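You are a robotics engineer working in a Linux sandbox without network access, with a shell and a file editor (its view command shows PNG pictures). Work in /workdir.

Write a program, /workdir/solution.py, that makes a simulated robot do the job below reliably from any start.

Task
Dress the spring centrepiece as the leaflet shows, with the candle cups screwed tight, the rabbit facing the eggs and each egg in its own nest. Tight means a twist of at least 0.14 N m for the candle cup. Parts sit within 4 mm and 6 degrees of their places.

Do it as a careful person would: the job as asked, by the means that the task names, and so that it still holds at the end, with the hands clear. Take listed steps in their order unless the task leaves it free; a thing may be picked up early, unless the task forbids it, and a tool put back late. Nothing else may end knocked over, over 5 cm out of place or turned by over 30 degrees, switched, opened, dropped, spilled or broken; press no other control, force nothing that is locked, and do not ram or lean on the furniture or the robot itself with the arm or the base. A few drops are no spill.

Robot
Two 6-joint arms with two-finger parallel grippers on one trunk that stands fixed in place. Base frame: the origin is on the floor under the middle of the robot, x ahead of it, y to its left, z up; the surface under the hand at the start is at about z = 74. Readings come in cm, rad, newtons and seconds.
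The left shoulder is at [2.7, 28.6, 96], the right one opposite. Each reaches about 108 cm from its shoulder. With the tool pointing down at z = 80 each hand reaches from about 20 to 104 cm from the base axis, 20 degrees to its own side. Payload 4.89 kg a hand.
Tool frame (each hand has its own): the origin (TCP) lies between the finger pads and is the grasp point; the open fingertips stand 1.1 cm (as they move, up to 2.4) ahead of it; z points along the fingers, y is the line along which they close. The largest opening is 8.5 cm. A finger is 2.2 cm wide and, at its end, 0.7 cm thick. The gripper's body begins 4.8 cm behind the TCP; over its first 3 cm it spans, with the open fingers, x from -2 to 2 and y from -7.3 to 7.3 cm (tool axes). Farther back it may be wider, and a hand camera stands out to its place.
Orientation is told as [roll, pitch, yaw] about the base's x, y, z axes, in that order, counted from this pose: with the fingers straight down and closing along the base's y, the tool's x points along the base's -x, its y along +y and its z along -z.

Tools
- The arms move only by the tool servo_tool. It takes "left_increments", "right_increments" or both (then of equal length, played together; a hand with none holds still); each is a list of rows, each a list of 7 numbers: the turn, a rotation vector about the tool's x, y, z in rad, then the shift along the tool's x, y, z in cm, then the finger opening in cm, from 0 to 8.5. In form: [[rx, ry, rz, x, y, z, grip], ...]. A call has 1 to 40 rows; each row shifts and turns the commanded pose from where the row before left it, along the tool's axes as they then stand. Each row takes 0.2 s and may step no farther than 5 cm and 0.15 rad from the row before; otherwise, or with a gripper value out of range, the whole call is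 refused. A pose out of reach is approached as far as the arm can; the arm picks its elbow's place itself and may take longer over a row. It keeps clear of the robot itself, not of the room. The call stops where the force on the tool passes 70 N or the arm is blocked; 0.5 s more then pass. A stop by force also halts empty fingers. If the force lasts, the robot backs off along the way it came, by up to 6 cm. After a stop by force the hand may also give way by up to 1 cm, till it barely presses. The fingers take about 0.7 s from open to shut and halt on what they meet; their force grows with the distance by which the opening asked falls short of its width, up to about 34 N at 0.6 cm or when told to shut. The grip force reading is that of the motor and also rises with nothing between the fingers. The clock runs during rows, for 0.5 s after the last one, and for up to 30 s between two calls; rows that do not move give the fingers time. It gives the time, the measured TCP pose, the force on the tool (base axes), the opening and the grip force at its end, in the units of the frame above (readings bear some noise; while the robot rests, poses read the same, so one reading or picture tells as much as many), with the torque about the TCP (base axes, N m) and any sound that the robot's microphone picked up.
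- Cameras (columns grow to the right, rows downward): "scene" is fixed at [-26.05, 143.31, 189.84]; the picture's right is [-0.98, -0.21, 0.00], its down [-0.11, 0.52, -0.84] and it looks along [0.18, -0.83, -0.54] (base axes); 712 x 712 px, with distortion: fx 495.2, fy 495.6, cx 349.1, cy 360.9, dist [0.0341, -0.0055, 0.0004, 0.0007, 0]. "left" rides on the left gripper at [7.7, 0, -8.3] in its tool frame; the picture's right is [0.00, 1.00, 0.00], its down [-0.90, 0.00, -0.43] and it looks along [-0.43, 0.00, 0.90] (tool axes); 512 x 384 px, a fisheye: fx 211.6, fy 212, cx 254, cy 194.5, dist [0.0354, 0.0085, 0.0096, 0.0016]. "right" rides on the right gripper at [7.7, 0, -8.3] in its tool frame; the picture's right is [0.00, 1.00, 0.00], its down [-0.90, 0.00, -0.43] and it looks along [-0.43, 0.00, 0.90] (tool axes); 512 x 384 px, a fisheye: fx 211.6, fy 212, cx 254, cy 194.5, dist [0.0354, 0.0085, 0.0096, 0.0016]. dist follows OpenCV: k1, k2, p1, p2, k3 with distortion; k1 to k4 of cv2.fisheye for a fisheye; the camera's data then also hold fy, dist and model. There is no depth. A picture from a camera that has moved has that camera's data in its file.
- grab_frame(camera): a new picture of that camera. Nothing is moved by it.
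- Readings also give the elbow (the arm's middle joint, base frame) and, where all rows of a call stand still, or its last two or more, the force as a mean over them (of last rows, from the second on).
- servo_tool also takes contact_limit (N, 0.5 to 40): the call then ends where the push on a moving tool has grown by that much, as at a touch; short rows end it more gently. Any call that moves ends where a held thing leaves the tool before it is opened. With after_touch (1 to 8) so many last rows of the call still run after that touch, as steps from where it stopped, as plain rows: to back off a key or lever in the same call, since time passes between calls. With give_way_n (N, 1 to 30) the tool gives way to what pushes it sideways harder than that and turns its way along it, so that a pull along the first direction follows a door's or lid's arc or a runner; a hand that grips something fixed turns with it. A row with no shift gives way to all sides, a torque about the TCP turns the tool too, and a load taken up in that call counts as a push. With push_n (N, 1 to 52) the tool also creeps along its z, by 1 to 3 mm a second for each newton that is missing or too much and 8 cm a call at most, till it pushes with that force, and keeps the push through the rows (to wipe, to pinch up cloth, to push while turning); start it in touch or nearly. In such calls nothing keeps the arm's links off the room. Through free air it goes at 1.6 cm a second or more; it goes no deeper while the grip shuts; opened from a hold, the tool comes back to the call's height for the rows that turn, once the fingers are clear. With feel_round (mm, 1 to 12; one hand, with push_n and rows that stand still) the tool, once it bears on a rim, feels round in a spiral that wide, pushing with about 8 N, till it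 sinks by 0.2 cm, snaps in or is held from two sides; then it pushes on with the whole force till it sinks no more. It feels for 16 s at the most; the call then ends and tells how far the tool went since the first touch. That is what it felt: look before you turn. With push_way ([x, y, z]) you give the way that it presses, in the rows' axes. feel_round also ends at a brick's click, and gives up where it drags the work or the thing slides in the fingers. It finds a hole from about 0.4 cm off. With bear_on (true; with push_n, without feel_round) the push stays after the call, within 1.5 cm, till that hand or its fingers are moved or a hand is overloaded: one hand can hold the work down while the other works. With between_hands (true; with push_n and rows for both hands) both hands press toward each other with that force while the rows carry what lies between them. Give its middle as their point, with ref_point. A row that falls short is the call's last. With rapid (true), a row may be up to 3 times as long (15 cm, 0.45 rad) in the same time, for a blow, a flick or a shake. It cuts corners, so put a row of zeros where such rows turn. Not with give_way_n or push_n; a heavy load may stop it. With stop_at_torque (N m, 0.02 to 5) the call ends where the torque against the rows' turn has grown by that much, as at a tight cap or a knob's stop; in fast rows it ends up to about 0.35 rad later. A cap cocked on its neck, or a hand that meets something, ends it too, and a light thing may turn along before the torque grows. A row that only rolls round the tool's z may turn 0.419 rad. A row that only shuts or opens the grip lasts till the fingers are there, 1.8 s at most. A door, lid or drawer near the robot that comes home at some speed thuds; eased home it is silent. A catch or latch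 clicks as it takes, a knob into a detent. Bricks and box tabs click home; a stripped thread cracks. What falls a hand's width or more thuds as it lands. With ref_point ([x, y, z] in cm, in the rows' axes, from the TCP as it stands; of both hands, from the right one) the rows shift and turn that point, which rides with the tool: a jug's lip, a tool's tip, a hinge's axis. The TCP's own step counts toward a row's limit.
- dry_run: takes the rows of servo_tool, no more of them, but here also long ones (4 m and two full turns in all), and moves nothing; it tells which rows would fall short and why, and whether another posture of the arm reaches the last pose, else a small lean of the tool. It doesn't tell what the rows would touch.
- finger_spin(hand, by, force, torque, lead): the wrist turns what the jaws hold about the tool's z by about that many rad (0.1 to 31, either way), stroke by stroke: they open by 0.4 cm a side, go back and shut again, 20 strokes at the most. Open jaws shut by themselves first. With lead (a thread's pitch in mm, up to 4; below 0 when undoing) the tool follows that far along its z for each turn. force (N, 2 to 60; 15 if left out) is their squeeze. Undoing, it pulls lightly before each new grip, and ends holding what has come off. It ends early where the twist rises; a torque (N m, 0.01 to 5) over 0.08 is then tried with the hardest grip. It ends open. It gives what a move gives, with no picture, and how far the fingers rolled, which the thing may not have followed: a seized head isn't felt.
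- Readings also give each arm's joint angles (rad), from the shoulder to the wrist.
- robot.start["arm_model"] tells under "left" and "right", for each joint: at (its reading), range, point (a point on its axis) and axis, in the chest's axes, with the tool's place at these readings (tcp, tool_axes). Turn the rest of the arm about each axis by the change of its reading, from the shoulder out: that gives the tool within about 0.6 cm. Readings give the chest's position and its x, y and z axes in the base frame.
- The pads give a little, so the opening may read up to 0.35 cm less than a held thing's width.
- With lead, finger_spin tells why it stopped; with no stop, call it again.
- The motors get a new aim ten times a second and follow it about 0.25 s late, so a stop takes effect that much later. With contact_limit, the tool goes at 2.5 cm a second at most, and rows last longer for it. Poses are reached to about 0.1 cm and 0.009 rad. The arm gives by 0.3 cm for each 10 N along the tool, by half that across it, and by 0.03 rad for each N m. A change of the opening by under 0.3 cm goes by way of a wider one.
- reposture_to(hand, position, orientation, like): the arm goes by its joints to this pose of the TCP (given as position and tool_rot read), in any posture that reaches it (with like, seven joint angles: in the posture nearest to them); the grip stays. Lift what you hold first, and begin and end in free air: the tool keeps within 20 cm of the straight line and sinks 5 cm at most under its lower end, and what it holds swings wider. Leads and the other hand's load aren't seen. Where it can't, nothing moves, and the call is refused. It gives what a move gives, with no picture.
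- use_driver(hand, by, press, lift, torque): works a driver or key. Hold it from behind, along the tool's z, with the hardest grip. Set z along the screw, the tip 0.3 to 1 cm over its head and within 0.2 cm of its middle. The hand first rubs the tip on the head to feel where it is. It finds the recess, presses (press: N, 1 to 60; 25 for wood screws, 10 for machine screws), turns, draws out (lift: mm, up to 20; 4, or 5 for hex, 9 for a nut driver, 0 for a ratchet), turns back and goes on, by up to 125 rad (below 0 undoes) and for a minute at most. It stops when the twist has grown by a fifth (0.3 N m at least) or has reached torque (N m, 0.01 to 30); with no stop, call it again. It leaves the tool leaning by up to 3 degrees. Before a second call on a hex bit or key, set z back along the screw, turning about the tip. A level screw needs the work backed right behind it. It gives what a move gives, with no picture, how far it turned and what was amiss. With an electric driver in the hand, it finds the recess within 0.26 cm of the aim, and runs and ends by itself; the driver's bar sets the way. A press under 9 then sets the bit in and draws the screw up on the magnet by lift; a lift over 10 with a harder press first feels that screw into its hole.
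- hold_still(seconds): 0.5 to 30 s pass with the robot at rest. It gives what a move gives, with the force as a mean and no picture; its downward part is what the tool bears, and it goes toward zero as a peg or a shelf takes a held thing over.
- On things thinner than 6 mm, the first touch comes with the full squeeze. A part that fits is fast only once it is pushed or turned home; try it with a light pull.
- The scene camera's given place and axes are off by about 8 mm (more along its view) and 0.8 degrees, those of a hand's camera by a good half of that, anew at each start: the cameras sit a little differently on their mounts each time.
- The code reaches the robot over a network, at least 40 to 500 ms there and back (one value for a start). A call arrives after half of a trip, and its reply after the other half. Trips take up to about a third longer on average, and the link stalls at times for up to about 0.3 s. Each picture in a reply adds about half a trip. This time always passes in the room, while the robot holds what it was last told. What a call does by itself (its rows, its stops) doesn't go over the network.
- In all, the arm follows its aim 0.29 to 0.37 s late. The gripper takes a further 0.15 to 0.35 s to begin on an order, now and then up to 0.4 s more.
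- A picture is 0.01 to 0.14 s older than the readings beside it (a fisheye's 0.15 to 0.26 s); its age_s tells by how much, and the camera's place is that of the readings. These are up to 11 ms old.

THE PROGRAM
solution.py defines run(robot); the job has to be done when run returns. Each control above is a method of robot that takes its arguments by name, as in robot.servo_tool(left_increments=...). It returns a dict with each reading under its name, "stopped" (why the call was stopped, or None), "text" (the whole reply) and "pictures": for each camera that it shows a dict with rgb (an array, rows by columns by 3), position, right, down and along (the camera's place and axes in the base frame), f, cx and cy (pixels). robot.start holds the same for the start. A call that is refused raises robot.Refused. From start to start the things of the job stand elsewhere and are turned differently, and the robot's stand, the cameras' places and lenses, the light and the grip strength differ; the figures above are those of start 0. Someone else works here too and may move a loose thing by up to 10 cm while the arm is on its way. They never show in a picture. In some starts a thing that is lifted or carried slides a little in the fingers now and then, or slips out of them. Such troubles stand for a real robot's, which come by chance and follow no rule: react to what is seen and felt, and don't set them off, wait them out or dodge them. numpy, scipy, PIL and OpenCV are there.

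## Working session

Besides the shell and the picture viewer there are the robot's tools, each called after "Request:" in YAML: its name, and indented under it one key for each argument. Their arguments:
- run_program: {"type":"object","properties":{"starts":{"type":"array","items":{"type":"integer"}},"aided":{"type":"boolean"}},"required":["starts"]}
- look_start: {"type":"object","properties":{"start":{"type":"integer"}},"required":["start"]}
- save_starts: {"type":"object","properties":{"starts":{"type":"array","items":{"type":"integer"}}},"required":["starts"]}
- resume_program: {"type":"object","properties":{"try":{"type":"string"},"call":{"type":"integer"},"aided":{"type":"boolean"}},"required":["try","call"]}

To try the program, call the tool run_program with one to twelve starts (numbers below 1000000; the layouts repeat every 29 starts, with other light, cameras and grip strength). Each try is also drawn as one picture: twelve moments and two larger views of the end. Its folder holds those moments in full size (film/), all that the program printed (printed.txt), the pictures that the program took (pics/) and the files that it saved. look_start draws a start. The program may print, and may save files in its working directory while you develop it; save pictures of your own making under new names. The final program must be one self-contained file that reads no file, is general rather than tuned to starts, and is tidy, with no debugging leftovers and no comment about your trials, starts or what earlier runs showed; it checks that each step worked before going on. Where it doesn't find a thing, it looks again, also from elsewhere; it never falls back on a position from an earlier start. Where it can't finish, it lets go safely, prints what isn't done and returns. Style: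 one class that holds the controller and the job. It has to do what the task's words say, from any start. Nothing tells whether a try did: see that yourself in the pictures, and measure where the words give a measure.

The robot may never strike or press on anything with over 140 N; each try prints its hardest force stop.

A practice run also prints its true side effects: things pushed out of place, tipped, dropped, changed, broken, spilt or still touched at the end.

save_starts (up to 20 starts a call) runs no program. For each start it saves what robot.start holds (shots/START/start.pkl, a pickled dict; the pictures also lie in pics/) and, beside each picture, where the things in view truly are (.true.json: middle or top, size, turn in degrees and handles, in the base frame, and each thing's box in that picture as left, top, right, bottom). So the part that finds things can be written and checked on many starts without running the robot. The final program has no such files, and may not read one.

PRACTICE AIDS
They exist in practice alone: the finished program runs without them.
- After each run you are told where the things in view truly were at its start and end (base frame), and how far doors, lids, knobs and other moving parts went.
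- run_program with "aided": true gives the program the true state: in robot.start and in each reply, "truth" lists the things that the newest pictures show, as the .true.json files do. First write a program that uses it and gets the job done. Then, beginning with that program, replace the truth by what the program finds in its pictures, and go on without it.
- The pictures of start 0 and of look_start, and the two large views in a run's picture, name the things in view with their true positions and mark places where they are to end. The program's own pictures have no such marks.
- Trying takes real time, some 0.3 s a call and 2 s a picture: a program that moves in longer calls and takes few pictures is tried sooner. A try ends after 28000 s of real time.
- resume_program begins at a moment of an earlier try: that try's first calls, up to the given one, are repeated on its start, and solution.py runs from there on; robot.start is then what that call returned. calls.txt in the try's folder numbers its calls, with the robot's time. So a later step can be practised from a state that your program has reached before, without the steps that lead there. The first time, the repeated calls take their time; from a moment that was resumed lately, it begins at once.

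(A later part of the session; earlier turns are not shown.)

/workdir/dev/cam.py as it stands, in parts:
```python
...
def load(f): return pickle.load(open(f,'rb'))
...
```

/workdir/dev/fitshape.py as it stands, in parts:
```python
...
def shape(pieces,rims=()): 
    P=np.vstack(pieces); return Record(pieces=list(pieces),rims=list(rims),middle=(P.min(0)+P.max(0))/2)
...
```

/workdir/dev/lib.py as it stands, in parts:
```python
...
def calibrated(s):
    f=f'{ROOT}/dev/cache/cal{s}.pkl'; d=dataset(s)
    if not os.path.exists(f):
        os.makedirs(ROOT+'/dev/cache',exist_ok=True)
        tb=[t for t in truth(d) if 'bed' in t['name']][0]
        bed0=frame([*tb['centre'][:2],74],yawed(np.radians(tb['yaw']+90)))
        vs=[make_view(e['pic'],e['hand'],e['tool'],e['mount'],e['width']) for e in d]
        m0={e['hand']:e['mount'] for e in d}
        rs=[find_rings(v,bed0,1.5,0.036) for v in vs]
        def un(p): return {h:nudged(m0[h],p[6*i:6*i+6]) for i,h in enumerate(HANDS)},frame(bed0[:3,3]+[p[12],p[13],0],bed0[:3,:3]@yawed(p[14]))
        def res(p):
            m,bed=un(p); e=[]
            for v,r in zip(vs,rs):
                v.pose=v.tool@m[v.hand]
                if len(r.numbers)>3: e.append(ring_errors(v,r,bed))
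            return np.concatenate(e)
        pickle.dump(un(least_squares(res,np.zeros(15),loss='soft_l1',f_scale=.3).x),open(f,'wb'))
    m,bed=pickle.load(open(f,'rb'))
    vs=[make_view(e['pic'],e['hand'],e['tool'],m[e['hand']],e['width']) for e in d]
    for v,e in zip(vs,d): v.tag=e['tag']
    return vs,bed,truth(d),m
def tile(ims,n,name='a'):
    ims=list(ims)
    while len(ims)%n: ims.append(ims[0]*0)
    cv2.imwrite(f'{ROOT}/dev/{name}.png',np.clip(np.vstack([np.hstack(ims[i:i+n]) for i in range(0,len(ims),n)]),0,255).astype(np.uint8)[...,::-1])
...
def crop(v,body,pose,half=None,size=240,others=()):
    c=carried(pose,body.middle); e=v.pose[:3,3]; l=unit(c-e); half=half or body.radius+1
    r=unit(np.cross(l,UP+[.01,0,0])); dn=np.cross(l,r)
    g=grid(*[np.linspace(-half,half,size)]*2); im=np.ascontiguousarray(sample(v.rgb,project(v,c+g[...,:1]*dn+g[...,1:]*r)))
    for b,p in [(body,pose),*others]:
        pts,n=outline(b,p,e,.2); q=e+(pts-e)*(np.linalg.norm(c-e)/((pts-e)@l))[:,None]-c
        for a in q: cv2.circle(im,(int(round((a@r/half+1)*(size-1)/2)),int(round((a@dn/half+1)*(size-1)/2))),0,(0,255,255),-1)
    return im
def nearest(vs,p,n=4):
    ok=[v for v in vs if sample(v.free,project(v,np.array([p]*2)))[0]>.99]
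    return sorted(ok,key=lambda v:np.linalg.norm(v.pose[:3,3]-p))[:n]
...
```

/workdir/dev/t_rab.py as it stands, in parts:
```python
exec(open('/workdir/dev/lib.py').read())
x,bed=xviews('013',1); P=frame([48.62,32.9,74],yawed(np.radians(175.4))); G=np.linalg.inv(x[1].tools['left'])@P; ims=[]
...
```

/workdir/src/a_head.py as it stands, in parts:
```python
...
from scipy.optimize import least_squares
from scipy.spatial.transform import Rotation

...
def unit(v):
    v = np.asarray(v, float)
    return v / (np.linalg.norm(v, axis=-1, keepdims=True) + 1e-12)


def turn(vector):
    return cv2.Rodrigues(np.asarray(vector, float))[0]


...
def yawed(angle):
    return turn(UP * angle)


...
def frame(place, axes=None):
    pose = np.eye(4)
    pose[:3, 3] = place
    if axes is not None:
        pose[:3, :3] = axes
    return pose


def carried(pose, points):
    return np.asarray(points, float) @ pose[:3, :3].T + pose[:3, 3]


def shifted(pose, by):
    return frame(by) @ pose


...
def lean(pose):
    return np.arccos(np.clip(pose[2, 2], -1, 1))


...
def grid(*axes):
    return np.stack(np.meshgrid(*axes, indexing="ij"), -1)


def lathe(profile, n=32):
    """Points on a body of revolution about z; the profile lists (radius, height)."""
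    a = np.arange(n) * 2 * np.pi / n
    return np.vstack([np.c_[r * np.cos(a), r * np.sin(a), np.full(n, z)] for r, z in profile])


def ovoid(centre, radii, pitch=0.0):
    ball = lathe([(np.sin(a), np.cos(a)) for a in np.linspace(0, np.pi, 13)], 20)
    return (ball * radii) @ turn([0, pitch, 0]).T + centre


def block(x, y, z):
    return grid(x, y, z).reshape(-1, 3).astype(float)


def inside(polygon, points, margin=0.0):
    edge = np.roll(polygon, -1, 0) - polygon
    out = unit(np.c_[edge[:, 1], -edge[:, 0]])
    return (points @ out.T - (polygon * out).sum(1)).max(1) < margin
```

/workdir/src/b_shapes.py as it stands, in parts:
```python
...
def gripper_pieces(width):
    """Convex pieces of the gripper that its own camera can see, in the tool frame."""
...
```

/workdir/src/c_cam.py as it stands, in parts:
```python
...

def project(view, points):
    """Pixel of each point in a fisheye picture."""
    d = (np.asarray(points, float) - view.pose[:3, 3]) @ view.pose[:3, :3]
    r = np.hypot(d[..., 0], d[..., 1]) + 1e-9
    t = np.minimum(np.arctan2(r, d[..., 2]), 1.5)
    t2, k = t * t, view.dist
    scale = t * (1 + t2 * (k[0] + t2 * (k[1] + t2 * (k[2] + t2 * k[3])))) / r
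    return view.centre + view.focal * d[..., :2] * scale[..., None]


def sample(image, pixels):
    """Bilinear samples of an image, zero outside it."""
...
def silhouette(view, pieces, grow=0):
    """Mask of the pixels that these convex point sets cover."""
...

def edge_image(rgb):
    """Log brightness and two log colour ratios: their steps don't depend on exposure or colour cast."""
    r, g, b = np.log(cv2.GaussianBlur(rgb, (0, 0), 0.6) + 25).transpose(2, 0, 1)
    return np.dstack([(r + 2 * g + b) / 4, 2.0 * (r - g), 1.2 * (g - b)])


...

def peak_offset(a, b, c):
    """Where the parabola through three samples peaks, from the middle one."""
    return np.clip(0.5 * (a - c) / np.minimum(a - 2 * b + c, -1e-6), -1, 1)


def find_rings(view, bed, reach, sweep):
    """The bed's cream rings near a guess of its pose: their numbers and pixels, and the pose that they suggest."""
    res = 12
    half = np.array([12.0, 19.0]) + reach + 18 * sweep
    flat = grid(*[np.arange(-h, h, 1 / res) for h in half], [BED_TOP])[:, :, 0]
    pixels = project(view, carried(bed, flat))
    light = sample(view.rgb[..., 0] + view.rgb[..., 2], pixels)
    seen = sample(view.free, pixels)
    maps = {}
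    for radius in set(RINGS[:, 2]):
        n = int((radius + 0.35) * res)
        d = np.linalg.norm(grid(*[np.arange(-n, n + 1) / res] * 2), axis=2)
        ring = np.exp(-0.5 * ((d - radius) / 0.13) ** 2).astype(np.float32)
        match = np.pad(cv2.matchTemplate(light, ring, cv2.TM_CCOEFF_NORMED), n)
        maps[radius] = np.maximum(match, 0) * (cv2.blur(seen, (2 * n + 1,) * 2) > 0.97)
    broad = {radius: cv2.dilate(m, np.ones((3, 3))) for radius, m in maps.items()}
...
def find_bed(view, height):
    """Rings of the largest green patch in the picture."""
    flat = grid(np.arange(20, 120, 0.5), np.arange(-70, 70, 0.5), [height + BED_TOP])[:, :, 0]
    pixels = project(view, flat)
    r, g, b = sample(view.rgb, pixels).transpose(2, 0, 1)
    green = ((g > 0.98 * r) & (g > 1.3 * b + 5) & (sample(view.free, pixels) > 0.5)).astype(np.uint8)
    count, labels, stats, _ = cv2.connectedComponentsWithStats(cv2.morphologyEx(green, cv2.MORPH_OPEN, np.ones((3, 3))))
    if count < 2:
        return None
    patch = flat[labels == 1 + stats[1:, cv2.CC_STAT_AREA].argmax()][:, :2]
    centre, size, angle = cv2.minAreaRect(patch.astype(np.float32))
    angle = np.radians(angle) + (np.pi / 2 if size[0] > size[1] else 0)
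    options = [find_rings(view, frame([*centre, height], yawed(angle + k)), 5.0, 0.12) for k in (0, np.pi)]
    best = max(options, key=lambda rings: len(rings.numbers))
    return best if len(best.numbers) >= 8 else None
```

```bash
cd /workdir && cat > src/b_things.py <<'E'
# ---------------------------------------------------------------- the things

# Shades of each material from dark to light, as they look when the table's wood has its middle shade.
TINTS = {
    "wood": [(120, 82, 50), (197, 145, 93), (252, 205, 145)],
    "moss": [(75, 90, 35), (135, 153, 65), (190, 205, 100)],
    "paper": [(150, 135, 125), (215, 205, 205), (250, 250, 250)],
    "paint": [(135, 112, 96), (211, 200, 200), (250, 245, 245)],
    "wax": [(140, 108, 82), (238, 212, 188), (255, 250, 235)],
    "brass": [(75, 52, 20), (150, 105, 35), (249, 200, 92), (250, 250, 190), (245, 250, 250)],
    "fur": [(62, 38, 22), (112, 70, 40), (160, 108, 72)],
    "turf": [(70, 66, 42), (139, 133, 99)],
    "bark": [(70, 44, 25), (120, 80, 54)],
    "box": [(28, 36, 16), (62, 82, 30), (100, 130, 68)],
    "leaf": [(45, 54, 20), (100, 105, 41)],
    "carrot": [(115, 48, 16), (190, 95, 42), (250, 150, 85)],
    "twine": [(85, 65, 45), (165, 130, 92)],
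    "pink": [(160, 78, 70), (255, 171, 191)],
    "blue": [(85, 95, 100), (140, 185, 232)],
    "yellow": [(170, 120, 27), (250, 222, 96)],
    "green": [(115, 125, 62), (182, 231, 154)],
}


def skin(pieces, step):
    """Points about a step apart on the faces of these convex pieces."""
    points = []
    for piece in pieces:
        faces = ConvexHull(piece).equations
        nodes = block(*[np.linspace(a, b, int((b - a) / step) + 2) for a, b in zip(piece.min(0), piece.max(0))])
        out = nodes @ faces[:, :3].T + faces[:, 3]
        near = np.abs(out.max(1)) < 0.55 * step
        points.append((nodes - faces[out.argmax(1), :3] * out.max(1)[:, None])[near])
    return np.vstack(points)


def make_kind(name, pieces, tints, core, turns=24, rims=(), roam=1.2, rests=(), **handling):
    """A kind of thing: convex pieces about its lowest point, with z up as it stands in the bed.

    core is a point well inside its main colour, turns how many turns about z look alike, roam how far its colour's
    peak may lie from the core, and rests the ways in which it may lie when it doesn't stand.
    """
    corners = np.vstack(pieces)
    middle = (corners.min(0) + corners.max(0)) / 2
    radius = np.linalg.norm(corners - middle, axis=1).max()
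    return Record(name=name, pieces=pieces, rims=list(rims), tints=tints, core=np.array(core, float), turns=turns,
                  roam=roam, rests=[turn(rest) for rest in rests], middle=middle, radius=radius, corners=corners,
                  cloud=skin(pieces, max(0.6, radius / 28)), **handling)


def rabbit_pieces():
    pair = lambda x, y, z, radii, pitch: [ovoid([x, s * y, z], radii, pitch) for s in (1, -1)]
    body = [lathe([(2.73, 0), (2.73, 1.17)]), ovoid([-0.94, 0, 3.61], [2.73, 2.21, 2.48]),
            ovoid([0.22, 0, 5.91], [1.67, 1.62, 2.42], 0.1), ovoid([-3.64, 0, 2.42], [0.61, 0.64, 0.66]),
            *pair(-1.12, 1.64, 2.88, [1.92, 1.11, 1.62], 0.05), *pair(1.78, 0.73, 4.68, [0.45, 0.37, 1.37], -0.25)]
    head = [ovoid([0.74, 0, 8.34], [1.79, 1.42, 1.59]), ovoid([2.0, 0, 8.18], [0.89, 0.75, 0.72]),
            *pair(-1.41, 0.92, 8.68, [1.93, 0.47, 0.7], -0.26)]
    return body + [carried(frame([0, -0.08, 0], yawed(0.34)), piece) for piece in head]


def fence_pieces():
    picket = np.vstack([block([-0.4, 0.4], [-0.6, 0.6], [1.6, 6.65]), block([-0.4, 0.4], [0], [7.4])])
    return ([picket + [0, y, 0] for y in (-4.2, -2.1, 0, 2.1, 4.2)]
            + [block([-0.22, 0.22], [-4.95, 4.95], [z, z + 0.8]) for z in (2.5, 5.0)]
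            + [lathe([(0.32, 0), (0.32, 1.7)], 12) + [0, y, 0] for y in (-4.2, 4.2)])


def leaflet_pieces():
    side = lambda corners: np.array([(x, y, z) for x, z in corners for y in np.linspace(-20.8, 20.8, 3)])
    return [side([(0, 0), (0.3, 0), (15, 25.7), (15.3, 25.7)]), side([(0.3, 0), (7.5, 12.5), (18.8, 0)])]


LYING = [0, np.pi / 2, 0]
EGG_PROFILE = [(0.57, 0), (1.04, 0.3), (1.47, 0.8), (1.63, 1.4), (1.68, 2), (1.63, 2.6), (1.48, 3.2), (1.22, 3.8),
               (0.87, 4.3), (0.38, 4.6), (0.05, 4.7)]
EGGS = {colour: make_kind(colour + " egg", [lathe(EGG_PROFILE)], [colour], [0, 0, 2.2], rests=[LYING])
        for colour in ("green", "yellow", "blue", "pink")}
BALL = make_kind("boxwood ball", [ovoid([0, 0, 5.8], 1.85), lathe([(0.4, 0), (0.4, 4.2)], 12)], ["box", "bark"],
                 [0, 0, 5.8], roam=0.8, rests=[[0, tilt, 0] for tilt in (0.75, 1.3, 1.57, 1.85, 2.35)])
CARROT = make_kind("carrot", [lathe([(0.3, 0), (0.69, 2), (0.85, 3.5), (0.91, 4.4), (0.78, 5.0)], 16),
                              lathe([(0.25, 5), (0.58, 7.35)], 12)], ["carrot", "leaf"], [0, 0, 3.7], rests=[LYING])
CUP = make_kind("candle cup", [lathe([(2.35, 1.3), (2.5, 1.55), (2.5, 3.1), (2.4, 3.2)]),
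                               lathe([(1.45, 0), (1.45, 0.4), (0.8, 1.3)])], ["brass"], [0, 0, 2.2],
                rims=[lathe([(2.15, 3.15)])], roam=1.6, rests=[[0, 0.9, 0], LYING, [0, np.pi, 0]])
TALL, SHORT = (make_kind(name, [lathe([(2.0, 0), (2.0, height)])], ["wax"], [0, 0, height / 2], roam=2.0, rests=[LYING])
               for name, height in (("tall candle", 10.5), ("short candle", 7.0)))
RABBIT = make_kind("rabbit", rabbit_pieces(), ["fur", "turf"], [-0.4, 0, 4.8], turns=1, roam=2.0,
                   rests=[[1.57, 0, 0], [-1.57, 0, 0], [0, -1.3, 0], [0, 1.57, 0]])
FENCE = make_kind("fence", fence_pieces(), ["paint"], [0, 0, 4.5], turns=2, roam=3.6, rests=[LYING])
SPOOL = make_kind("spool", [lathe([(3.2, 0), (4.0, 1.2), (4.0, 5.8), (3.2, 7.0)])], ["twine"], [0, 0, 3.5], roam=2.0)
LEAFLET = make_kind("leaflet", leaflet_pieces(), ["paper"], [3, 0, 4], turns=1, roam=12.0)


E
sed -i 's/^from scipy.spatial.transform import Rotation/from scipy.spatial import ConvexHull, cKDTree\nfrom scipy.spatial.transform import Rotation/' src/a_head.py
python - <<'E'
s=open('/workdir/src/c_cam.py').read()
a=s.index('def edge_image'); b=s.index('def peak_offset')
s=s[:a]+'''def tones(rgb):
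    """Log brightness and two log colour ratios: their steps don't depend on exposure or colour cast."""
    r, g, b = np.moveaxis(np.log(np.asarray(rgb, np.float32) + 25), -1, 0)
    return np.stack([(r + 2 * g + b) / 4, 2.0 * (r - g), 1.2 * (g - b)], -1)


def make_view(picture, hand, mount, grippers):
    """A picture with its camera, its tones balanced on the table's wood and the pixels that no gripper covers."""
    tool = grippers[hand][0]
    view = Record(hand=hand, tool=tool, pose=tool @ mount, rgb=picture["rgb"], dist=picture["dist"], maps={},
                  centre=np.array([picture["cx"], picture["cy"]]), focal=np.array([picture["f"], picture["fy"]]))
    rows, columns = view.rgb.shape[:2]
    free = np.linalg.norm(grid(np.arange(rows), np.arange(columns))[..., ::-1] - view.centre, axis=2) < 0.48 * columns
    free[[0, 1, -2, -1]] = False
    pieces = [carried(pose, piece) for pose, width in grippers.values() for piece in gripper_pieces(width)]
    ahead = [piece for piece in pieces if (unit(piece - view.pose[:3, 3]) @ view.pose[:3, 2]).max() > 0.3]
    view.free = (free & ~silhouette(view, ahead, 2)).astype(np.uint8)
    view.tones = tones(cv2.GaussianBlur(view.rgb.astype(np.float32), (0, 0), 0.6))
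    off = (view.tones - tones(TINTS["wood"][1]))[::2, ::2][view.free[::2, ::2] > 0]
    woody = off[(np.abs(off) < [0.7, 0.16, 0.14]).all(1)]
    if len(woody) > 600:
        view.tones -= np.median(woody, 0) * [0.8, 1, 1]
    return view


def sees(view, points):
    return sample(view.free, project(view, points)) > 0


def nearness(view, tint):
    """For each pixel, how near its tones come to the shades of a material."""
    if tint not in view.maps:
        shades = tones(TINTS[tint]) / TONE_SPREAD
        pixels = view.tones / TONE_SPREAD
        least = np.inf
        for a, b in zip(shades, shades[1:]):
            along = (pixels - a) @ unit(b - a).astype(np.float32)
            past = along - np.clip(along, 0, np.linalg.norm(b - a))
            least = np.minimum(least, np.square(pixels - a) @ np.ones(3, np.float32) - along ** 2 + past ** 2)
        view.maps[tint] = ((1 + least / 4) ** -3).astype(np.float16)
    return view.maps[tint].astype(np.float32)


def likeness(view, tints):
    """For each pixel, from 0 to 255: whether it shows one of these materials rather than table or moss."""
    key = tuple(tints)
    if key not in view.maps:
        own = np.max([nearness(view, tint) for tint in tints], 0)
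        view.maps[key] = (255 * own / (own + nearness(view, "wood") + nearness(view, "moss") + 0.04)).astype(np.uint8)
    return view.maps[key]


'''+s[b:]
s=s.replace("light = sample(view.rgb[..., 0] + view.rgb[..., 2], pixels)\n    seen = sample(view.free, pixels)","light = sample(view.rgb.astype(np.float32) @ np.float32([1, 0, 1]), pixels)\n    seen = sample(view.free, pixels).astype(np.float32)")
s=s.replace("""    pixels = project(view, flat)
    r, g, b = sample(view.rgb, pixels).transpose(2, 0, 1)
    green = ((g > 0.98 * r) & (g > 1.3 * b + 5) & (sample(view.free, pixels) > 0.5)).astype(np.uint8)
""","""    r, g, b = sample(view.rgb, project(view, flat)).transpose(2, 0, 1)
    green = ((g > 0.98 * r) & (g > 1.3 * b + 5) & sees(view, flat)).astype(np.uint8)
""")
s=s.replace("def project(","TONE_SPREAD = np.float32([0.16, 0.08, 0.08])\n\n\ndef project(",1)
open('/workdir/src/c_cam.py','w').write(s)
s=open('/workdir/dev/lib.py').read()
s=s.replace("make_view(e['pic'],e['hand'],e['tool'],e['mount'],e['width'])","make_view(e['pic'],e['hand'],e['mount'],{e['hand']:(e['tool'],e['width'])})").replace("make_view(e['pic'],e['hand'],e['tool'],m[e['hand']],e['width'])","make_view(e['pic'],e['hand'],m[e['hand']],{e['hand']:(e['tool'],e['width'])})")
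open('/workdir/dev/lib.py','w').write(s)
E
cat > src/d_fit.py <<'E'
# ---------------------------------------------------------------- outlines

NOTHING = np.zeros((0, 4))


def outline(kind, pose, eye, step=0.3):
    """Points on a thing's outline as seen from the eye, and the outline's normals, in the base frame."""
    eye = (eye - pose[:3, 3]) @ pose[:3, :3]
    depth = np.linalg.norm(kind.middle - eye)
    look = (kind.middle - eye) / depth
    across = unit(np.cross(look, [0.31, 0.57, 0.76]))
    plane = np.array([across, np.cross(look, across)]).T
    flatten = lambda p: (p - eye) @ plane * depth / np.maximum((p - eye) @ look, 1.0)[:, None]
    hulls, ends, owners = [], [], []
    for i, piece in enumerate(kind.pieces + kind.rims):
        flat = flatten(piece)
        order = cv2.convexHull(flat.astype(np.float32), returnPoints=False)[:, 0]
        hulls.append(flat[order])
        loop = piece[np.append(order, order[0])]
        run = np.append(0, np.cumsum(np.linalg.norm(np.diff(flat[np.append(order, order[0])], axis=0), axis=1)))
        n = max(4, int(run[-1] / step))
        at = np.interp((np.arange(n) + 0.5) * run[-1] / n, run, np.arange(len(run)))
        ends.append(np.c_[loop[at.astype(int)], loop[at.astype(int) + 1], at % 1])
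        owners += [i] * n
    ends, owners = np.vstack(ends), np.array(owners)
    a, b = ends[:, :3], ends[:, 3:6]
    points = a + (b - a) * ends[:, 6:]
    flat, keep = flatten(points), np.ones(len(points), bool)
    for i, hull in enumerate(hulls[:len(kind.pieces)]):
        keep &= (owners == i) | (owners >= len(kind.pieces)) | ~inside(hull, flat, 0.05)
    return carried(pose, points[keep]), unit(np.cross(b - eye, a - eye))[keep] @ pose[:3, :3].T


def hidden(eye, points, spheres):
    """Which of the points lie behind any of the spheres (x, y, z, radius)."""
    rays, to = unit(points - eye), spheres[:, :3] - eye
    far = np.linalg.norm(to, axis=1) + 1e-6
    axis = unit(rays.mean(0))
    cone = np.arccos(np.clip((rays @ axis).min(), -1, 1)) + np.arcsin(np.minimum(spheres[:, 3] / far, 1))
    near = to @ axis > far * np.cos(np.minimum(cone, np.pi))
    along = rays @ to[near].T
    return ((far[near] ** 2 - along ** 2 < spheres[near, 3] ** 2) & (along > 0)
            & (along < np.linalg.norm(points - eye, axis=1)[:, None] - 0.8)).any(1)


def find_edges(view, kind, points, normals, reach):
    """For each outline point: how far out along its normal the picture has an edge, how clear it is, and px per cm."""
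    pixels = project(view, points)
    way = (project(view, points + 0.02 * normals) - pixels) / 0.02
    scale = np.linalg.norm(way, axis=1) + 1e-6
    span = max(2.0, reach * np.median(scale))
    t = np.arange(-int(2 * span) - 5, int(2 * span) + 4) / 2
    lines = pixels[:, None] + t[:, None] * unit(way)[:, None]
    line = sample(view.tones, lines)
    jump = np.linalg.norm(line[:, 6:] - line[:, 2:-4], axis=2)
    own = 0.35 + 0.65 * np.minimum(sample(likeness(view, kind.tints), lines)[:, 1:-7] / 130, 1)
    t = t[4:-2]
    peak = (jump[:, 1:-1] >= jump[:, 2:]) & (jump[:, 1:-1] > jump[:, :-2])
    merit = np.sqrt(jump[:, 1:-1]) * peak * own * np.exp(-0.5 * (t[1:-1] / span * 1.3) ** 2)
    rows, k = np.arange(len(points)), merit.argmax(1)
    a, b, c = (jump[rows, k + i] for i in range(3))
    clear = np.clip((b - 0.03) / 0.12, 0, 1) * (merit.max(1) > 0) * own[rows, k]
    return (t[k + 1] + 0.5 * peak_offset(a, b, c)) / scale, clear, scale


def fit(kind, pose, views, slack, blockers=NOTHING, floor=-np.inf, reaches=(0.8, 0.5, 0.3, 0.2, 0.15), axes=np.eye(3)):
    """Fit a thing's outline to pictures. slack: how far it may shift along the axes and turn about them."""
    moved = np.zeros(6)
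    for reach in reaches:
        middle = carried(pose, kind.middle)
        normal, pull = np.diag(1 / np.square(slack)), -moved / np.square(slack)
        hits = shown = 0.0
        for view in views:
            eye = view.pose[:3, 3]
            points, normals = outline(kind, pose, eye, max(0.3, kind.radius / 25))
            visible = sees(view, points) & (points[:, 2] > floor) & ~hidden(eye, points, blockers)
            if visible.sum() < 6:
                continue
            out, clear, scale = find_edges(view, kind, points[visible], normals[visible], reach)
            rows = np.c_[normals @ axes, np.cross(points - middle, normals) @ axes][visible]
            noise = np.hypot(0.5 / scale, 0.06 + kind.radius / 300)
            weight = clear / (1 + (out / np.maximum(noise, 0.5 * reach)) ** 2) ** 2 / noise ** 2 / 3
            normal, pull = normal + rows.T @ (rows * weight[:, None]), pull + rows.T @ (weight * out)
            hits += (clear * np.exp(-0.5 * (out / (1.5 * noise)) ** 2)).sum() / len(points)
            shown += visible.mean()
        step = np.linalg.solve(normal, pull)
        moved += step
        pose = frame(middle + axes @ step[:3], turn(axes @ step[3:])) @ shifted(pose, -middle)
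    return Record(pose=pose, score=hits / max(shown, 0.4), shown=shown, spread=np.sqrt(np.diag(np.linalg.inv(normal))))


def sweep(kind, pose, views, shifts, band):
    """The shift at which the outline best parts the thing's colours from others: that contrast, and the pose."""
    total, shown = np.zeros(len(shifts)), 0.4
    for view in views:
        points, normals = outline(kind, pose, view.pose[:3, 3], max(0.5, kind.radius / 12))
        visible = sees(view, points)
        if visible.sum() > 5:
            pixels = project(view, points[visible])
            slopes = project(view, points[visible, None] + np.eye(3)) - pixels[:, None]
            out = band * np.einsum("nk,nkp->np", normals[visible], slopes)
            pixels = (pixels + np.tensordot(shifts, slopes, (1, 1))).astype(np.float32)
            inner, outer = (sample(likeness(view, kind.tints), pixels + s * out.astype(np.float32)) for s in (-1, 1))
            total += (inner.sum(1) - 0.8 * outer.sum(1)) / 255 / len(points)
            shown += visible.mean()
    return total.max() / shown, shifted(pose, shifts[total.argmax()])


def best_views(views, point, count):
    """The nearest views that have this point in the picture."""
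    around = point + 1.5 * np.vstack([np.eye(3), -np.eye(3)])
    rank = lambda view: np.linalg.norm(view.pose[:3, 3] - point) / (sees(view, around).mean() + 0.01)
    return [view for view in sorted(views, key=rank)[:count] if sees(view, around).any()]


def evidence(views, spots, blur=0.7):
    """A function that tells, for each spot, how well the pictures agree that a material is there."""
    pixels = [project(view, spots).astype(np.float32) for view in views]
    weights = [(sample(view.free, p) * (40 / np.linalg.norm(spots - view.pose[:3, 3], axis=-1)) ** 3).astype(np.float32)
               for view, p in zip(views, pixels)]
    sigmas = [blur * view.focal[0] / (view.pose[2, 3] - spots[..., 2].mean()) for view in views]
    return lambda picture: sum(w * sample(cv2.GaussianBlur(picture(view).astype(np.float32), (0, 0), sigma), p)
                               for view, p, w, sigma in zip(views, pixels, weights, sigmas)) / (sum(weights) + 0.1)


def postures(kind, fallen):
    """The turns in which a thing may be found: standing, or lying in any of its ways."""
    yaws = np.arange(24) * np.pi / 12
    if fallen:
        return [yawed(yaw) @ rest for rest in kind.rests for yaw in yaws[:24 if abs(rest[2, 2]) < 0.99 else 1]]
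    return [yawed(yaw) for yaw in yaws[:24 // kind.turns]]


def recognise(kind, spot, turns, views, height, blockers):
    """The best fit of a thing whose core lies near the spot and that is turned in one of these ways."""
    views = best_views(views, spot, 3)
    step = max(0.4, kind.roam / 9)
    across = np.arange(-kind.roam, kind.roam + 0.01, step)
    trials = []
    for axes in turns:
        pose = frame(spot - axes @ kind.core, axes)
        foot = carried(pose, kind.corners)[:, 2].min() - height
        levels = [level - foot for level in (0, 0.9, 1.8, 2.7) if abs(level - foot) < kind.roam + 0.6]
        if levels:
            trials.append(sweep(kind, pose, views, block(across, across, levels), max(0.3, 0.6 * step)))
    fits = [Record(pose=frame(spot), score=0.0, shown=0.0)]
    for contrast, pose in sorted(trials, key=lambda trial: -trial[0])[:3]:
        if contrast > 0.06:
            tilting = 0.04 if lean(pose) < 0.1 else 0.25
            floor = height + 2.7 if lean(pose) < 0.1 and 0.5 < pose[2, 3] - height < 2.0 else -np.inf
            fits.append(fit(kind, pose, views, [2, 2, 0.5, tilting, tilting, 0.5], blockers, floor,
                            (2.5 * step, 0.8, 0.5, 0.3, 0.2, 0.15)))
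    return max(fits, key=lambda found: found.score)


E
cat > dev/t_det.py <<'E'
exec(open('/workdir/dev/lib.py').read())
L=pickle.load(open('/workdir/dev/cache/labels.pkl','rb')); ims=[]
KINDS=[(FENCE,3),(CARROT,4),(BALL,4),*[(e,1) for e in EGGS.values()],(TALL,1),(SHORT,1),(RABBIT,1),(SPOOL,1),(CUP,2)]
for s in map(int,sys.argv[1:]):
    vs,bed,T,m=calibrated(s); vs=[v for v in vs if v.tag=='survey']; t0=time.time()
    spots=grid(np.arange(-27,38,.7)+bed[0,3],np.arange(-62,62,.7)+bed[1,3],np.arange(1,7.5,1.)+74).reshape(-1,3); q=carried(np.linalg.inv(bed),spots)
    spots=spots[~((abs(q[:,0])<11.5)&(abs(q[:,1])<19.5))&~((q[:,0]>18)&(abs(q[:,1])<22))]
    ev=evidence(vs,spots); taken=np.zeros(len(spots),bool); bl=NOTHING; line=[]
    for kind,n in KINDS:
        t1=time.time(); e=ev(lambda v:likeness(v,kind.tints[:1]))/255; e[taken]=0; got=[]; log=[]
        for i in range(n+3):
            j=e.argmax(); ej=e[j]
            if ej<.2: break
            f=recognise(kind,spots[j],postures(kind,False)+(postures(kind,True) if kind is BALL else []),vs,74,bl)
            e[np.linalg.norm(spots[:,:2]-spots[j,:2],axis=1)<3]=0
            c=carried(f.pose,kind.middle); err=''
            if f.score>.5:
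                cl=carried(f.pose,kind.cloud); k=cKDTree(cl[:,:2]).query(spots[:,:2],distance_upper_bound=2)[0]<2; e[k]=0
                if len(got)<n:
                    got.append(f); taken|=k; bl=np.vstack([bl,np.c_[cl,np.full(len(cl),.4)]])
                    ref=[np.array(t['centre']) for t in T]+[carried(p,kind.middle) for _,p in L[s]]
                    err='(%.2f)'%min(np.linalg.norm(c-r) for r in ref)
                    if kind in(SPOOL,RABBIT): ims.append(crop(nearest(vs,c)[0],kind,f.pose,None,150))
            log.append('%.2f/%.2f%s'%(ej,f.score,err))
        print(s,kind.name,'MISS' if len(got)<n else '',*log,'%.1fs'%(time.time()-t1))
tile(ims,12)
E
time python dev/t_det.py 0 3 7
```

```text
0 fence MISS 0.90/0.30 0.90/0.36 0.88/0.37 0.88/0.31 0.86/0.33 0.86/0.26 5.4s
0 carrot  0.49/0.77(0.34) 0.46/0.79(0.27) 0.44/0.77(0.14) 0.43/0.76(0.25) 0.27/0.19 0.23/0.19 0.23/0.16 1.3s
0 boxwood ball  0.58/0.76(1.30) 0.57/0.84(2.69) 0.56/0.78(0.23) 0.52/0.79(0.17) 0.24/0.37 5.9s
0 green egg  0.66/0.94(0.07) 0.60/0.49 0.53/0.45 0.51/0.43 0.7s
0 yellow egg  0.81/0.97(0.11) 0.4s
0 blue egg MISS 0.85/0.00 0.84/0.00 0.84/0.00 0.83/0.00 0.4s
0 pink egg  0.79/0.97(0.19) 0.22/0.00 0.21/0.31 0.5s
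0 tall candle MISS 0.91/0.25 0.90/0.21 0.89/0.34 0.87/0.27 0.8s
0 short candle MISS 0.91/0.24 0.90/0.20 0.89/0.22 0.87/0.25 0.4s
0 rabbit  0.55/0.76(0.05) 0.47/0.11 0.47/0.00 0.45/0.15 4.3s
0 spool  0.75/0.66(16.71) 0.73/0.25 0.66/0.07 0.65/0.08 0.6s
0 candle cup MISS 0.83/0.24 0.81/0.20 0.78/0.13 0.78/0.20 0.75/0.24 1.2s
3 fence MISS 0.89/0.29 0.88/0.31 0.87/0.20 0.86/0.31 0.86/0.31 0.85/0.31 5.6s
3 carrot  0.45/0.77(0.29) 0.43/0.77(0.26) 0.42/0.76(0.15) 0.38/0.72(0.25) 0.25/0.16 0.24/0.20 0.23/0.21 1.3s
3 boxwood ball  0.60/0.84(0.03) 0.60/0.82(0.10) 0.59/0.88(0.19) 0.56/0.82(0.15) 0.25/0.28 6.6s
3 green egg  0.68/0.96(0.05) 0.53/0.50 0.50/0.41 0.47/0.55 0.7s
3 yellow egg  0.77/0.93(0.08) 0.5s
3 blue egg MISS 0.85/0.00 0.84/0.00 0.84/0.10 0.84/0.00 0.4s
3 pink egg  0.74/0.97(0.08) 0.5s
3 tall candle  0.88/0.27 0.86/0.87(0.08) 0.86/0.25 0.85/0.34 0.8s
3 short candle MISS 0.88/0.23 0.86/0.21 0.85/0.35 0.83/0.20 0.5s
3 rabbit  0.66/0.72(11.98) 0.47/0.16 0.46/0.13 0.45/0.00 4.6s
3 spool  0.73/0.57(22.23) 0.67/0.06 0.66/0.17 0.66/0.19 0.6s
3 candle cup MISS 0.89/0.11 0.86/0.16 0.86/0.19 0.81/0.19 0.79/0.08 1.2s
7 fence MISS 0.87/0.38 0.87/0.37 0.85/0.35 0.85/0.08 0.84/0.23 0.84/0.40 4.5s
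7 carrot  0.48/0.74(0.13) 0.47/0.84(0.18) 0.46/0.70(0.12) 0.43/0.73(0.16) 0.22/0.17 0.22/0.20 0.22/0.30 1.4s
7 boxwood ball  0.59/0.78(0.30) 0.58/0.73(0.09) 0.55/0.72(0.23) 0.50/0.78(0.58) 4.7s
7 green egg  0.65/0.91(0.08) 0.29/0.00 0.27/0.00 0.22/0.00 0.4s
7 yellow egg  0.76/0.97(0.10) 0.4s
7 blue egg MISS 0.84/0.00 0.83/0.00 0.83/0.00 0.83/0.00 0.4s
7 pink egg  0.84/0.94(0.13) 0.4s
7 tall candle  0.83/0.83(0.02) 0.82/0.51 0.81/0.33 0.81/0.00 0.6s
7 short candle  0.82/0.75(0.07) 0.81/0.47 0.81/0.30 0.81/0.17 0.4s
7 rabbit  0.56/0.00 0.55/0.50(0.64) 0.52/0.00 0.42/0.00 1.8s
7 spool  0.69/0.65(19.45) 0.69/0.38 0.60/0.07 0.58/0.08 0.6s
7 candle cup  0.84/0.14 0.81/0.15 0.77/0.59(0.48) 0.72/0.66(0.72) 0.67/0.17 1.2s
real	1m6.136s
user	1m7.126s
sys	0m0.577s
```

```bash
cd /workdir && ls -la . src dev dev/cache runs | head -120 && wc -l src/* dev/*.py
```

```text
.:
total 56
drwxr-xr-x  8 agent agent  4096 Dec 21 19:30 .
drwxr-xr-x 22 root  root   4096 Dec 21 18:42 ..
drwxr-xr-x  3 agent agent  4096 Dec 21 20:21 dev
drwxr-xr-x  2 agent agent  4096 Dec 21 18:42 pics
drwxr-xr-x 24 agent agent  4096 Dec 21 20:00 runs
drwxr-xr-x 31 agent agent  4096 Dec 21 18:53 shots
-rw-r--r--  1 agent agent 24223 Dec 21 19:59 solution.py
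drwxr-xr-x  2 agent agent  4096 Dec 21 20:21 src
drwxr-xr-x  3 agent agent  4096 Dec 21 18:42 start0

dev:
total 22912
drwxr-xr-x 3 agent agent    4096 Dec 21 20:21 .
drwxr-xr-x 8 agent agent    4096 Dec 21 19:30 ..
-rw-r--r-- 1 agent agent  162602 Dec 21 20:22 a.png
-rw-r--r-- 1 agent agent 2473334 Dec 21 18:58 b.png
-rw-r--r-- 1 agent agent    3036 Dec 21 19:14 ba.py
-rw-r--r-- 1 agent agent    1789 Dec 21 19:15 ba2.py
-rw-r--r-- 1 agent agent    2231 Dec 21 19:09 base.py
drwxr-xr-x 2 agent agent    4096 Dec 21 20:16 cache
-rw-r--r-- 1 agent agent    1095 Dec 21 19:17 cal.py
-rw-r--r-- 1 agent agent     310 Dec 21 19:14 cal1.pkl
-rw-r--r-- 1 agent agent    1606 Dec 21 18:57 cam.py
-rw-r--r-- 1 agent agent    2400 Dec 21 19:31 collect.py
-rw-r--r-- 1 agent agent    2567 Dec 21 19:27 fitrab.py
-rw-r--r-- 1 agent agent    3386 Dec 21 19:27 fitshape.py
-rw-r--r-- 1 agent agent    4354 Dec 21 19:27 geo.py
-rw-r--r-- 1 agent agent    2367 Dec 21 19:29 kin.py
-rw-r--r-- 1 agent agent 1196034 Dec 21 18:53 left.png
-rw-r--r-- 1 agent agent    3060 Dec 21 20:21 lib.py
-rw-r--r-- 1 agent agent 3454940 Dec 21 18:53 m0.png
-rw-r--r-- 1 agent agent 3535063 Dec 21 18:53 m12.png
-rw-r--r-- 1 agent agent 3455679 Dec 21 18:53 m18.png
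-rw-r--r-- 1 agent agent 2908786 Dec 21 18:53 m24.png
-rw-r--r-- 1 agent agent 3555323 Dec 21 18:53 m6.png
-rwxr-xr-x 1 agent agent     403 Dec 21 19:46 mkx.sh
-rw-r--r-- 1 agent agent     531 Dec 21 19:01 ortho.py
-rw-r--r-- 1 agent agent 1193245 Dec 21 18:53 right.png
-rw-r--r-- 1 agent agent 1354635 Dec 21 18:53 scene.png
-rw-r--r-- 1 agent agent     325 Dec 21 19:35 sheet.py
-rw-r--r-- 1 agent agent    1087 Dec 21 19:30 t_bed.py
-rw-r--r-- 1 agent agent     996 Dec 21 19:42 t_cal.py
-rw-r--r-- 1 agent agent    2615 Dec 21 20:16 t_col.py
-rw-r--r-- 1 agent agent    1807 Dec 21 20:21 t_det.py
-rw-r--r-- 1 agent agent    2280 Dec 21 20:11 t_ex.py
-rw-r--r-- 1 agent agent     955 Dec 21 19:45 t_fit.py
-rw-r--r-- 1 agent agent     988 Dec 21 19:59 t_fit2.py
-rw-r--r-- 1 agent agent     665 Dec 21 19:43 t_mos.py
-rw-r--r-- 1 agent agent     927 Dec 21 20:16 t_plot.py
-rw-r--r-- 1 agent agent    1259 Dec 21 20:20 t_proto.py
-rw-r--r-- 1 agent agent     548 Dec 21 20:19 t_rab.py
-rw-r--r-- 1 agent agent    1393 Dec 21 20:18 t_room.py
-rw-r--r-- 1 agent agent    3282 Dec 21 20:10 t_shape.py
-rw-r--r-- 1 agent agent     654 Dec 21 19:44 t_stud.py
-rw-r--r-- 1 agent agent    1308 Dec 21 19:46 x1.py
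-rw-r--r-- 1 agent agent     878 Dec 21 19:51 x2.py
-rw-r--r-- 1 agent agent    2057 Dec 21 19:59 x3.py
-rw-r--r-- 1 agent agent    2284 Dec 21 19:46 xbase.py

dev/cache:
total 1692
drwxr-xr-x 2 agent agent    4096 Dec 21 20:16 .
drwxr-xr-x 3 agent agent    4096 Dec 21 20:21 ..
-rw-r--r-- 1 agent agent     653 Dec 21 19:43 cal0.pkl
-rw-r--r-- 1 agent agent     653 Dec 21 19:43 cal1.pkl
-rw-r--r-- 1 agent agent     653 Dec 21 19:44 cal10.pkl
-rw-r--r-- 1 agent agent     653 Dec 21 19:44 cal11.pkl
-rw-r--r-- 1 agent agent     653 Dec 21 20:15 cal12.pkl
-rw-r--r-- 1 agent agent     653 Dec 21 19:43 cal2.pkl
-rw-r--r-- 1 agent agent     653 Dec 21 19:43 cal3.pkl
-rw-r--r-- 1 agent agent     653 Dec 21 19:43 cal4.pkl
-rw-r--r-- 1 agent agent     653 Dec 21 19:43 cal5.pkl
-rw-r--r-- 1 agent agent     653 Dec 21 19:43 cal6.pkl
-rw-r--r-- 1 agent agent     653 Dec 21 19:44 cal7.pkl
-rw-r--r-- 1 agent agent     653 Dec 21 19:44 cal8.pkl
-rw-r--r-- 1 agent agent     653 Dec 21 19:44 cal9.pkl
-rw-r--r-- 1 agent agent 1658852 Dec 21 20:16 col.pkl
-rw-r--r-- 1 agent agent   10882 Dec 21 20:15 labels.pkl

runs:
total 96
drwxr-xr-x 24 agent agent 4096 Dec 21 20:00 .
drwxr-xr-x  8 agent agent 4096 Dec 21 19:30 ..
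drwxr-xr-x  3 agent agent 4096 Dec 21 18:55 003_start1
drwxr-xr-x  4 agent agent 4096 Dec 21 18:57 004_start1
drwxr-xr-x  4 agent agent 4096 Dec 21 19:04 005_start1
drwxr-xr-x  4 agent agent 4096 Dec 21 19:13 006_start1
drwxr-xr-x  4 agent agent 4096 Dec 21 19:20 007_start1
drwxr-xr-x  4 agent agent 4096 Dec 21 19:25 008_start1
drwxr-xr-x  4 agent agent 4096 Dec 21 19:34 009_start0
drwxr-xr-x  4 agent agent 4096 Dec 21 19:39 010_start1
drwxr-xr-x  4 agent agent 4096 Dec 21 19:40 010_start10
drwxr-xr-x  4 agent agent 4096 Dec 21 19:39 010_start11
drwxr-xr-x  4 agent agent 4096 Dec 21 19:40 010_start12
drwxr-xr-x  4 agent agent 4096 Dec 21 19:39 010_start2
drwxr-xr-x  4 agent agent 4096 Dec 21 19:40 010_start3
drwxr-xr-x  4 agent agent 4096 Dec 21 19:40 010_start4
drwxr-xr-x  4 agent agent 4096 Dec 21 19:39 010_start5
drwxr-xr-x  4 agent agent 4096 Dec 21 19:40 010_start6
drwxr-xr-x  4 agent agent 4096 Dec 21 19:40 010_start7
drwxr-xr-x  4 agent agent 4096 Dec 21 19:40 010_start8
drwxr-xr-x  4 agent agent 4096 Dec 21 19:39 010_start9
drwxr-xr-x  4 agent agent 4096 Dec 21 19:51 011_start1
drwxr-xr-x  4 agent agent 4096 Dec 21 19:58 012_start1
drwxr-xr-x  4 agent agent 4096 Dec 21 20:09 013_start1

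src:
total 48
drwxr-xr-x 2 agent agent 4096 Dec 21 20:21 .
drwxr-xr-x 8 agent agent 4096 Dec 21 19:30 ..
-rw-r--r-- 1 agent agent 3005 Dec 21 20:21 a_head.py
-rw-r--r-- 1 agent agent 1280 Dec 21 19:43 b_shapes.py
-rw-r--r-- 1 agent agent 5581 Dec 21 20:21 b_things.py
-rw-r--r-- 1 agent agent 7579 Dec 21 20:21 c_cam.py
-rw-r--r-- 1 agent agent 8629 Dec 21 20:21 d_fit.py
-rw-r--r-- 1 agent agent 2958 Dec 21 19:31 e_arm.py
  113 src/a_head.py
   26 src/b_shapes.py
   93 src/b_things.py
  149 src/c_cam.py
  155 src/d_fit.py
   54 src/e_arm.py
   52 dev/ba.py
   32 dev/ba2.py
   45 dev/base.py
   16 dev/cal.py
   26 dev/cam.py
   40 dev/collect.py
   32 dev/fitrab.py
   55 dev/fitshape.py
  103 dev/geo.py
   39 dev/kin.py
   54 dev/lib.py
    9 dev/ortho.py
    7 dev/sheet.py
   15 dev/t_bed.py
   18 dev/t_cal.py
   39 dev/t_col.py
   26 dev/t_det.py
   35 dev/t_ex.py
   17 dev/t_fit.py
   17 dev/t_fit2.py
   15 dev/t_mos.py
   14 dev/t_plot.py
   19 dev/t_proto.py
    7 dev/t_rab.py
   24 dev/t_room.py
   48 dev/t_shape.py
   15 dev/t_stud.py
   18 dev/x1.py
   13 dev/x2.py
   29 dev/x3.py
   35 dev/xbase.py
 1504 total
```

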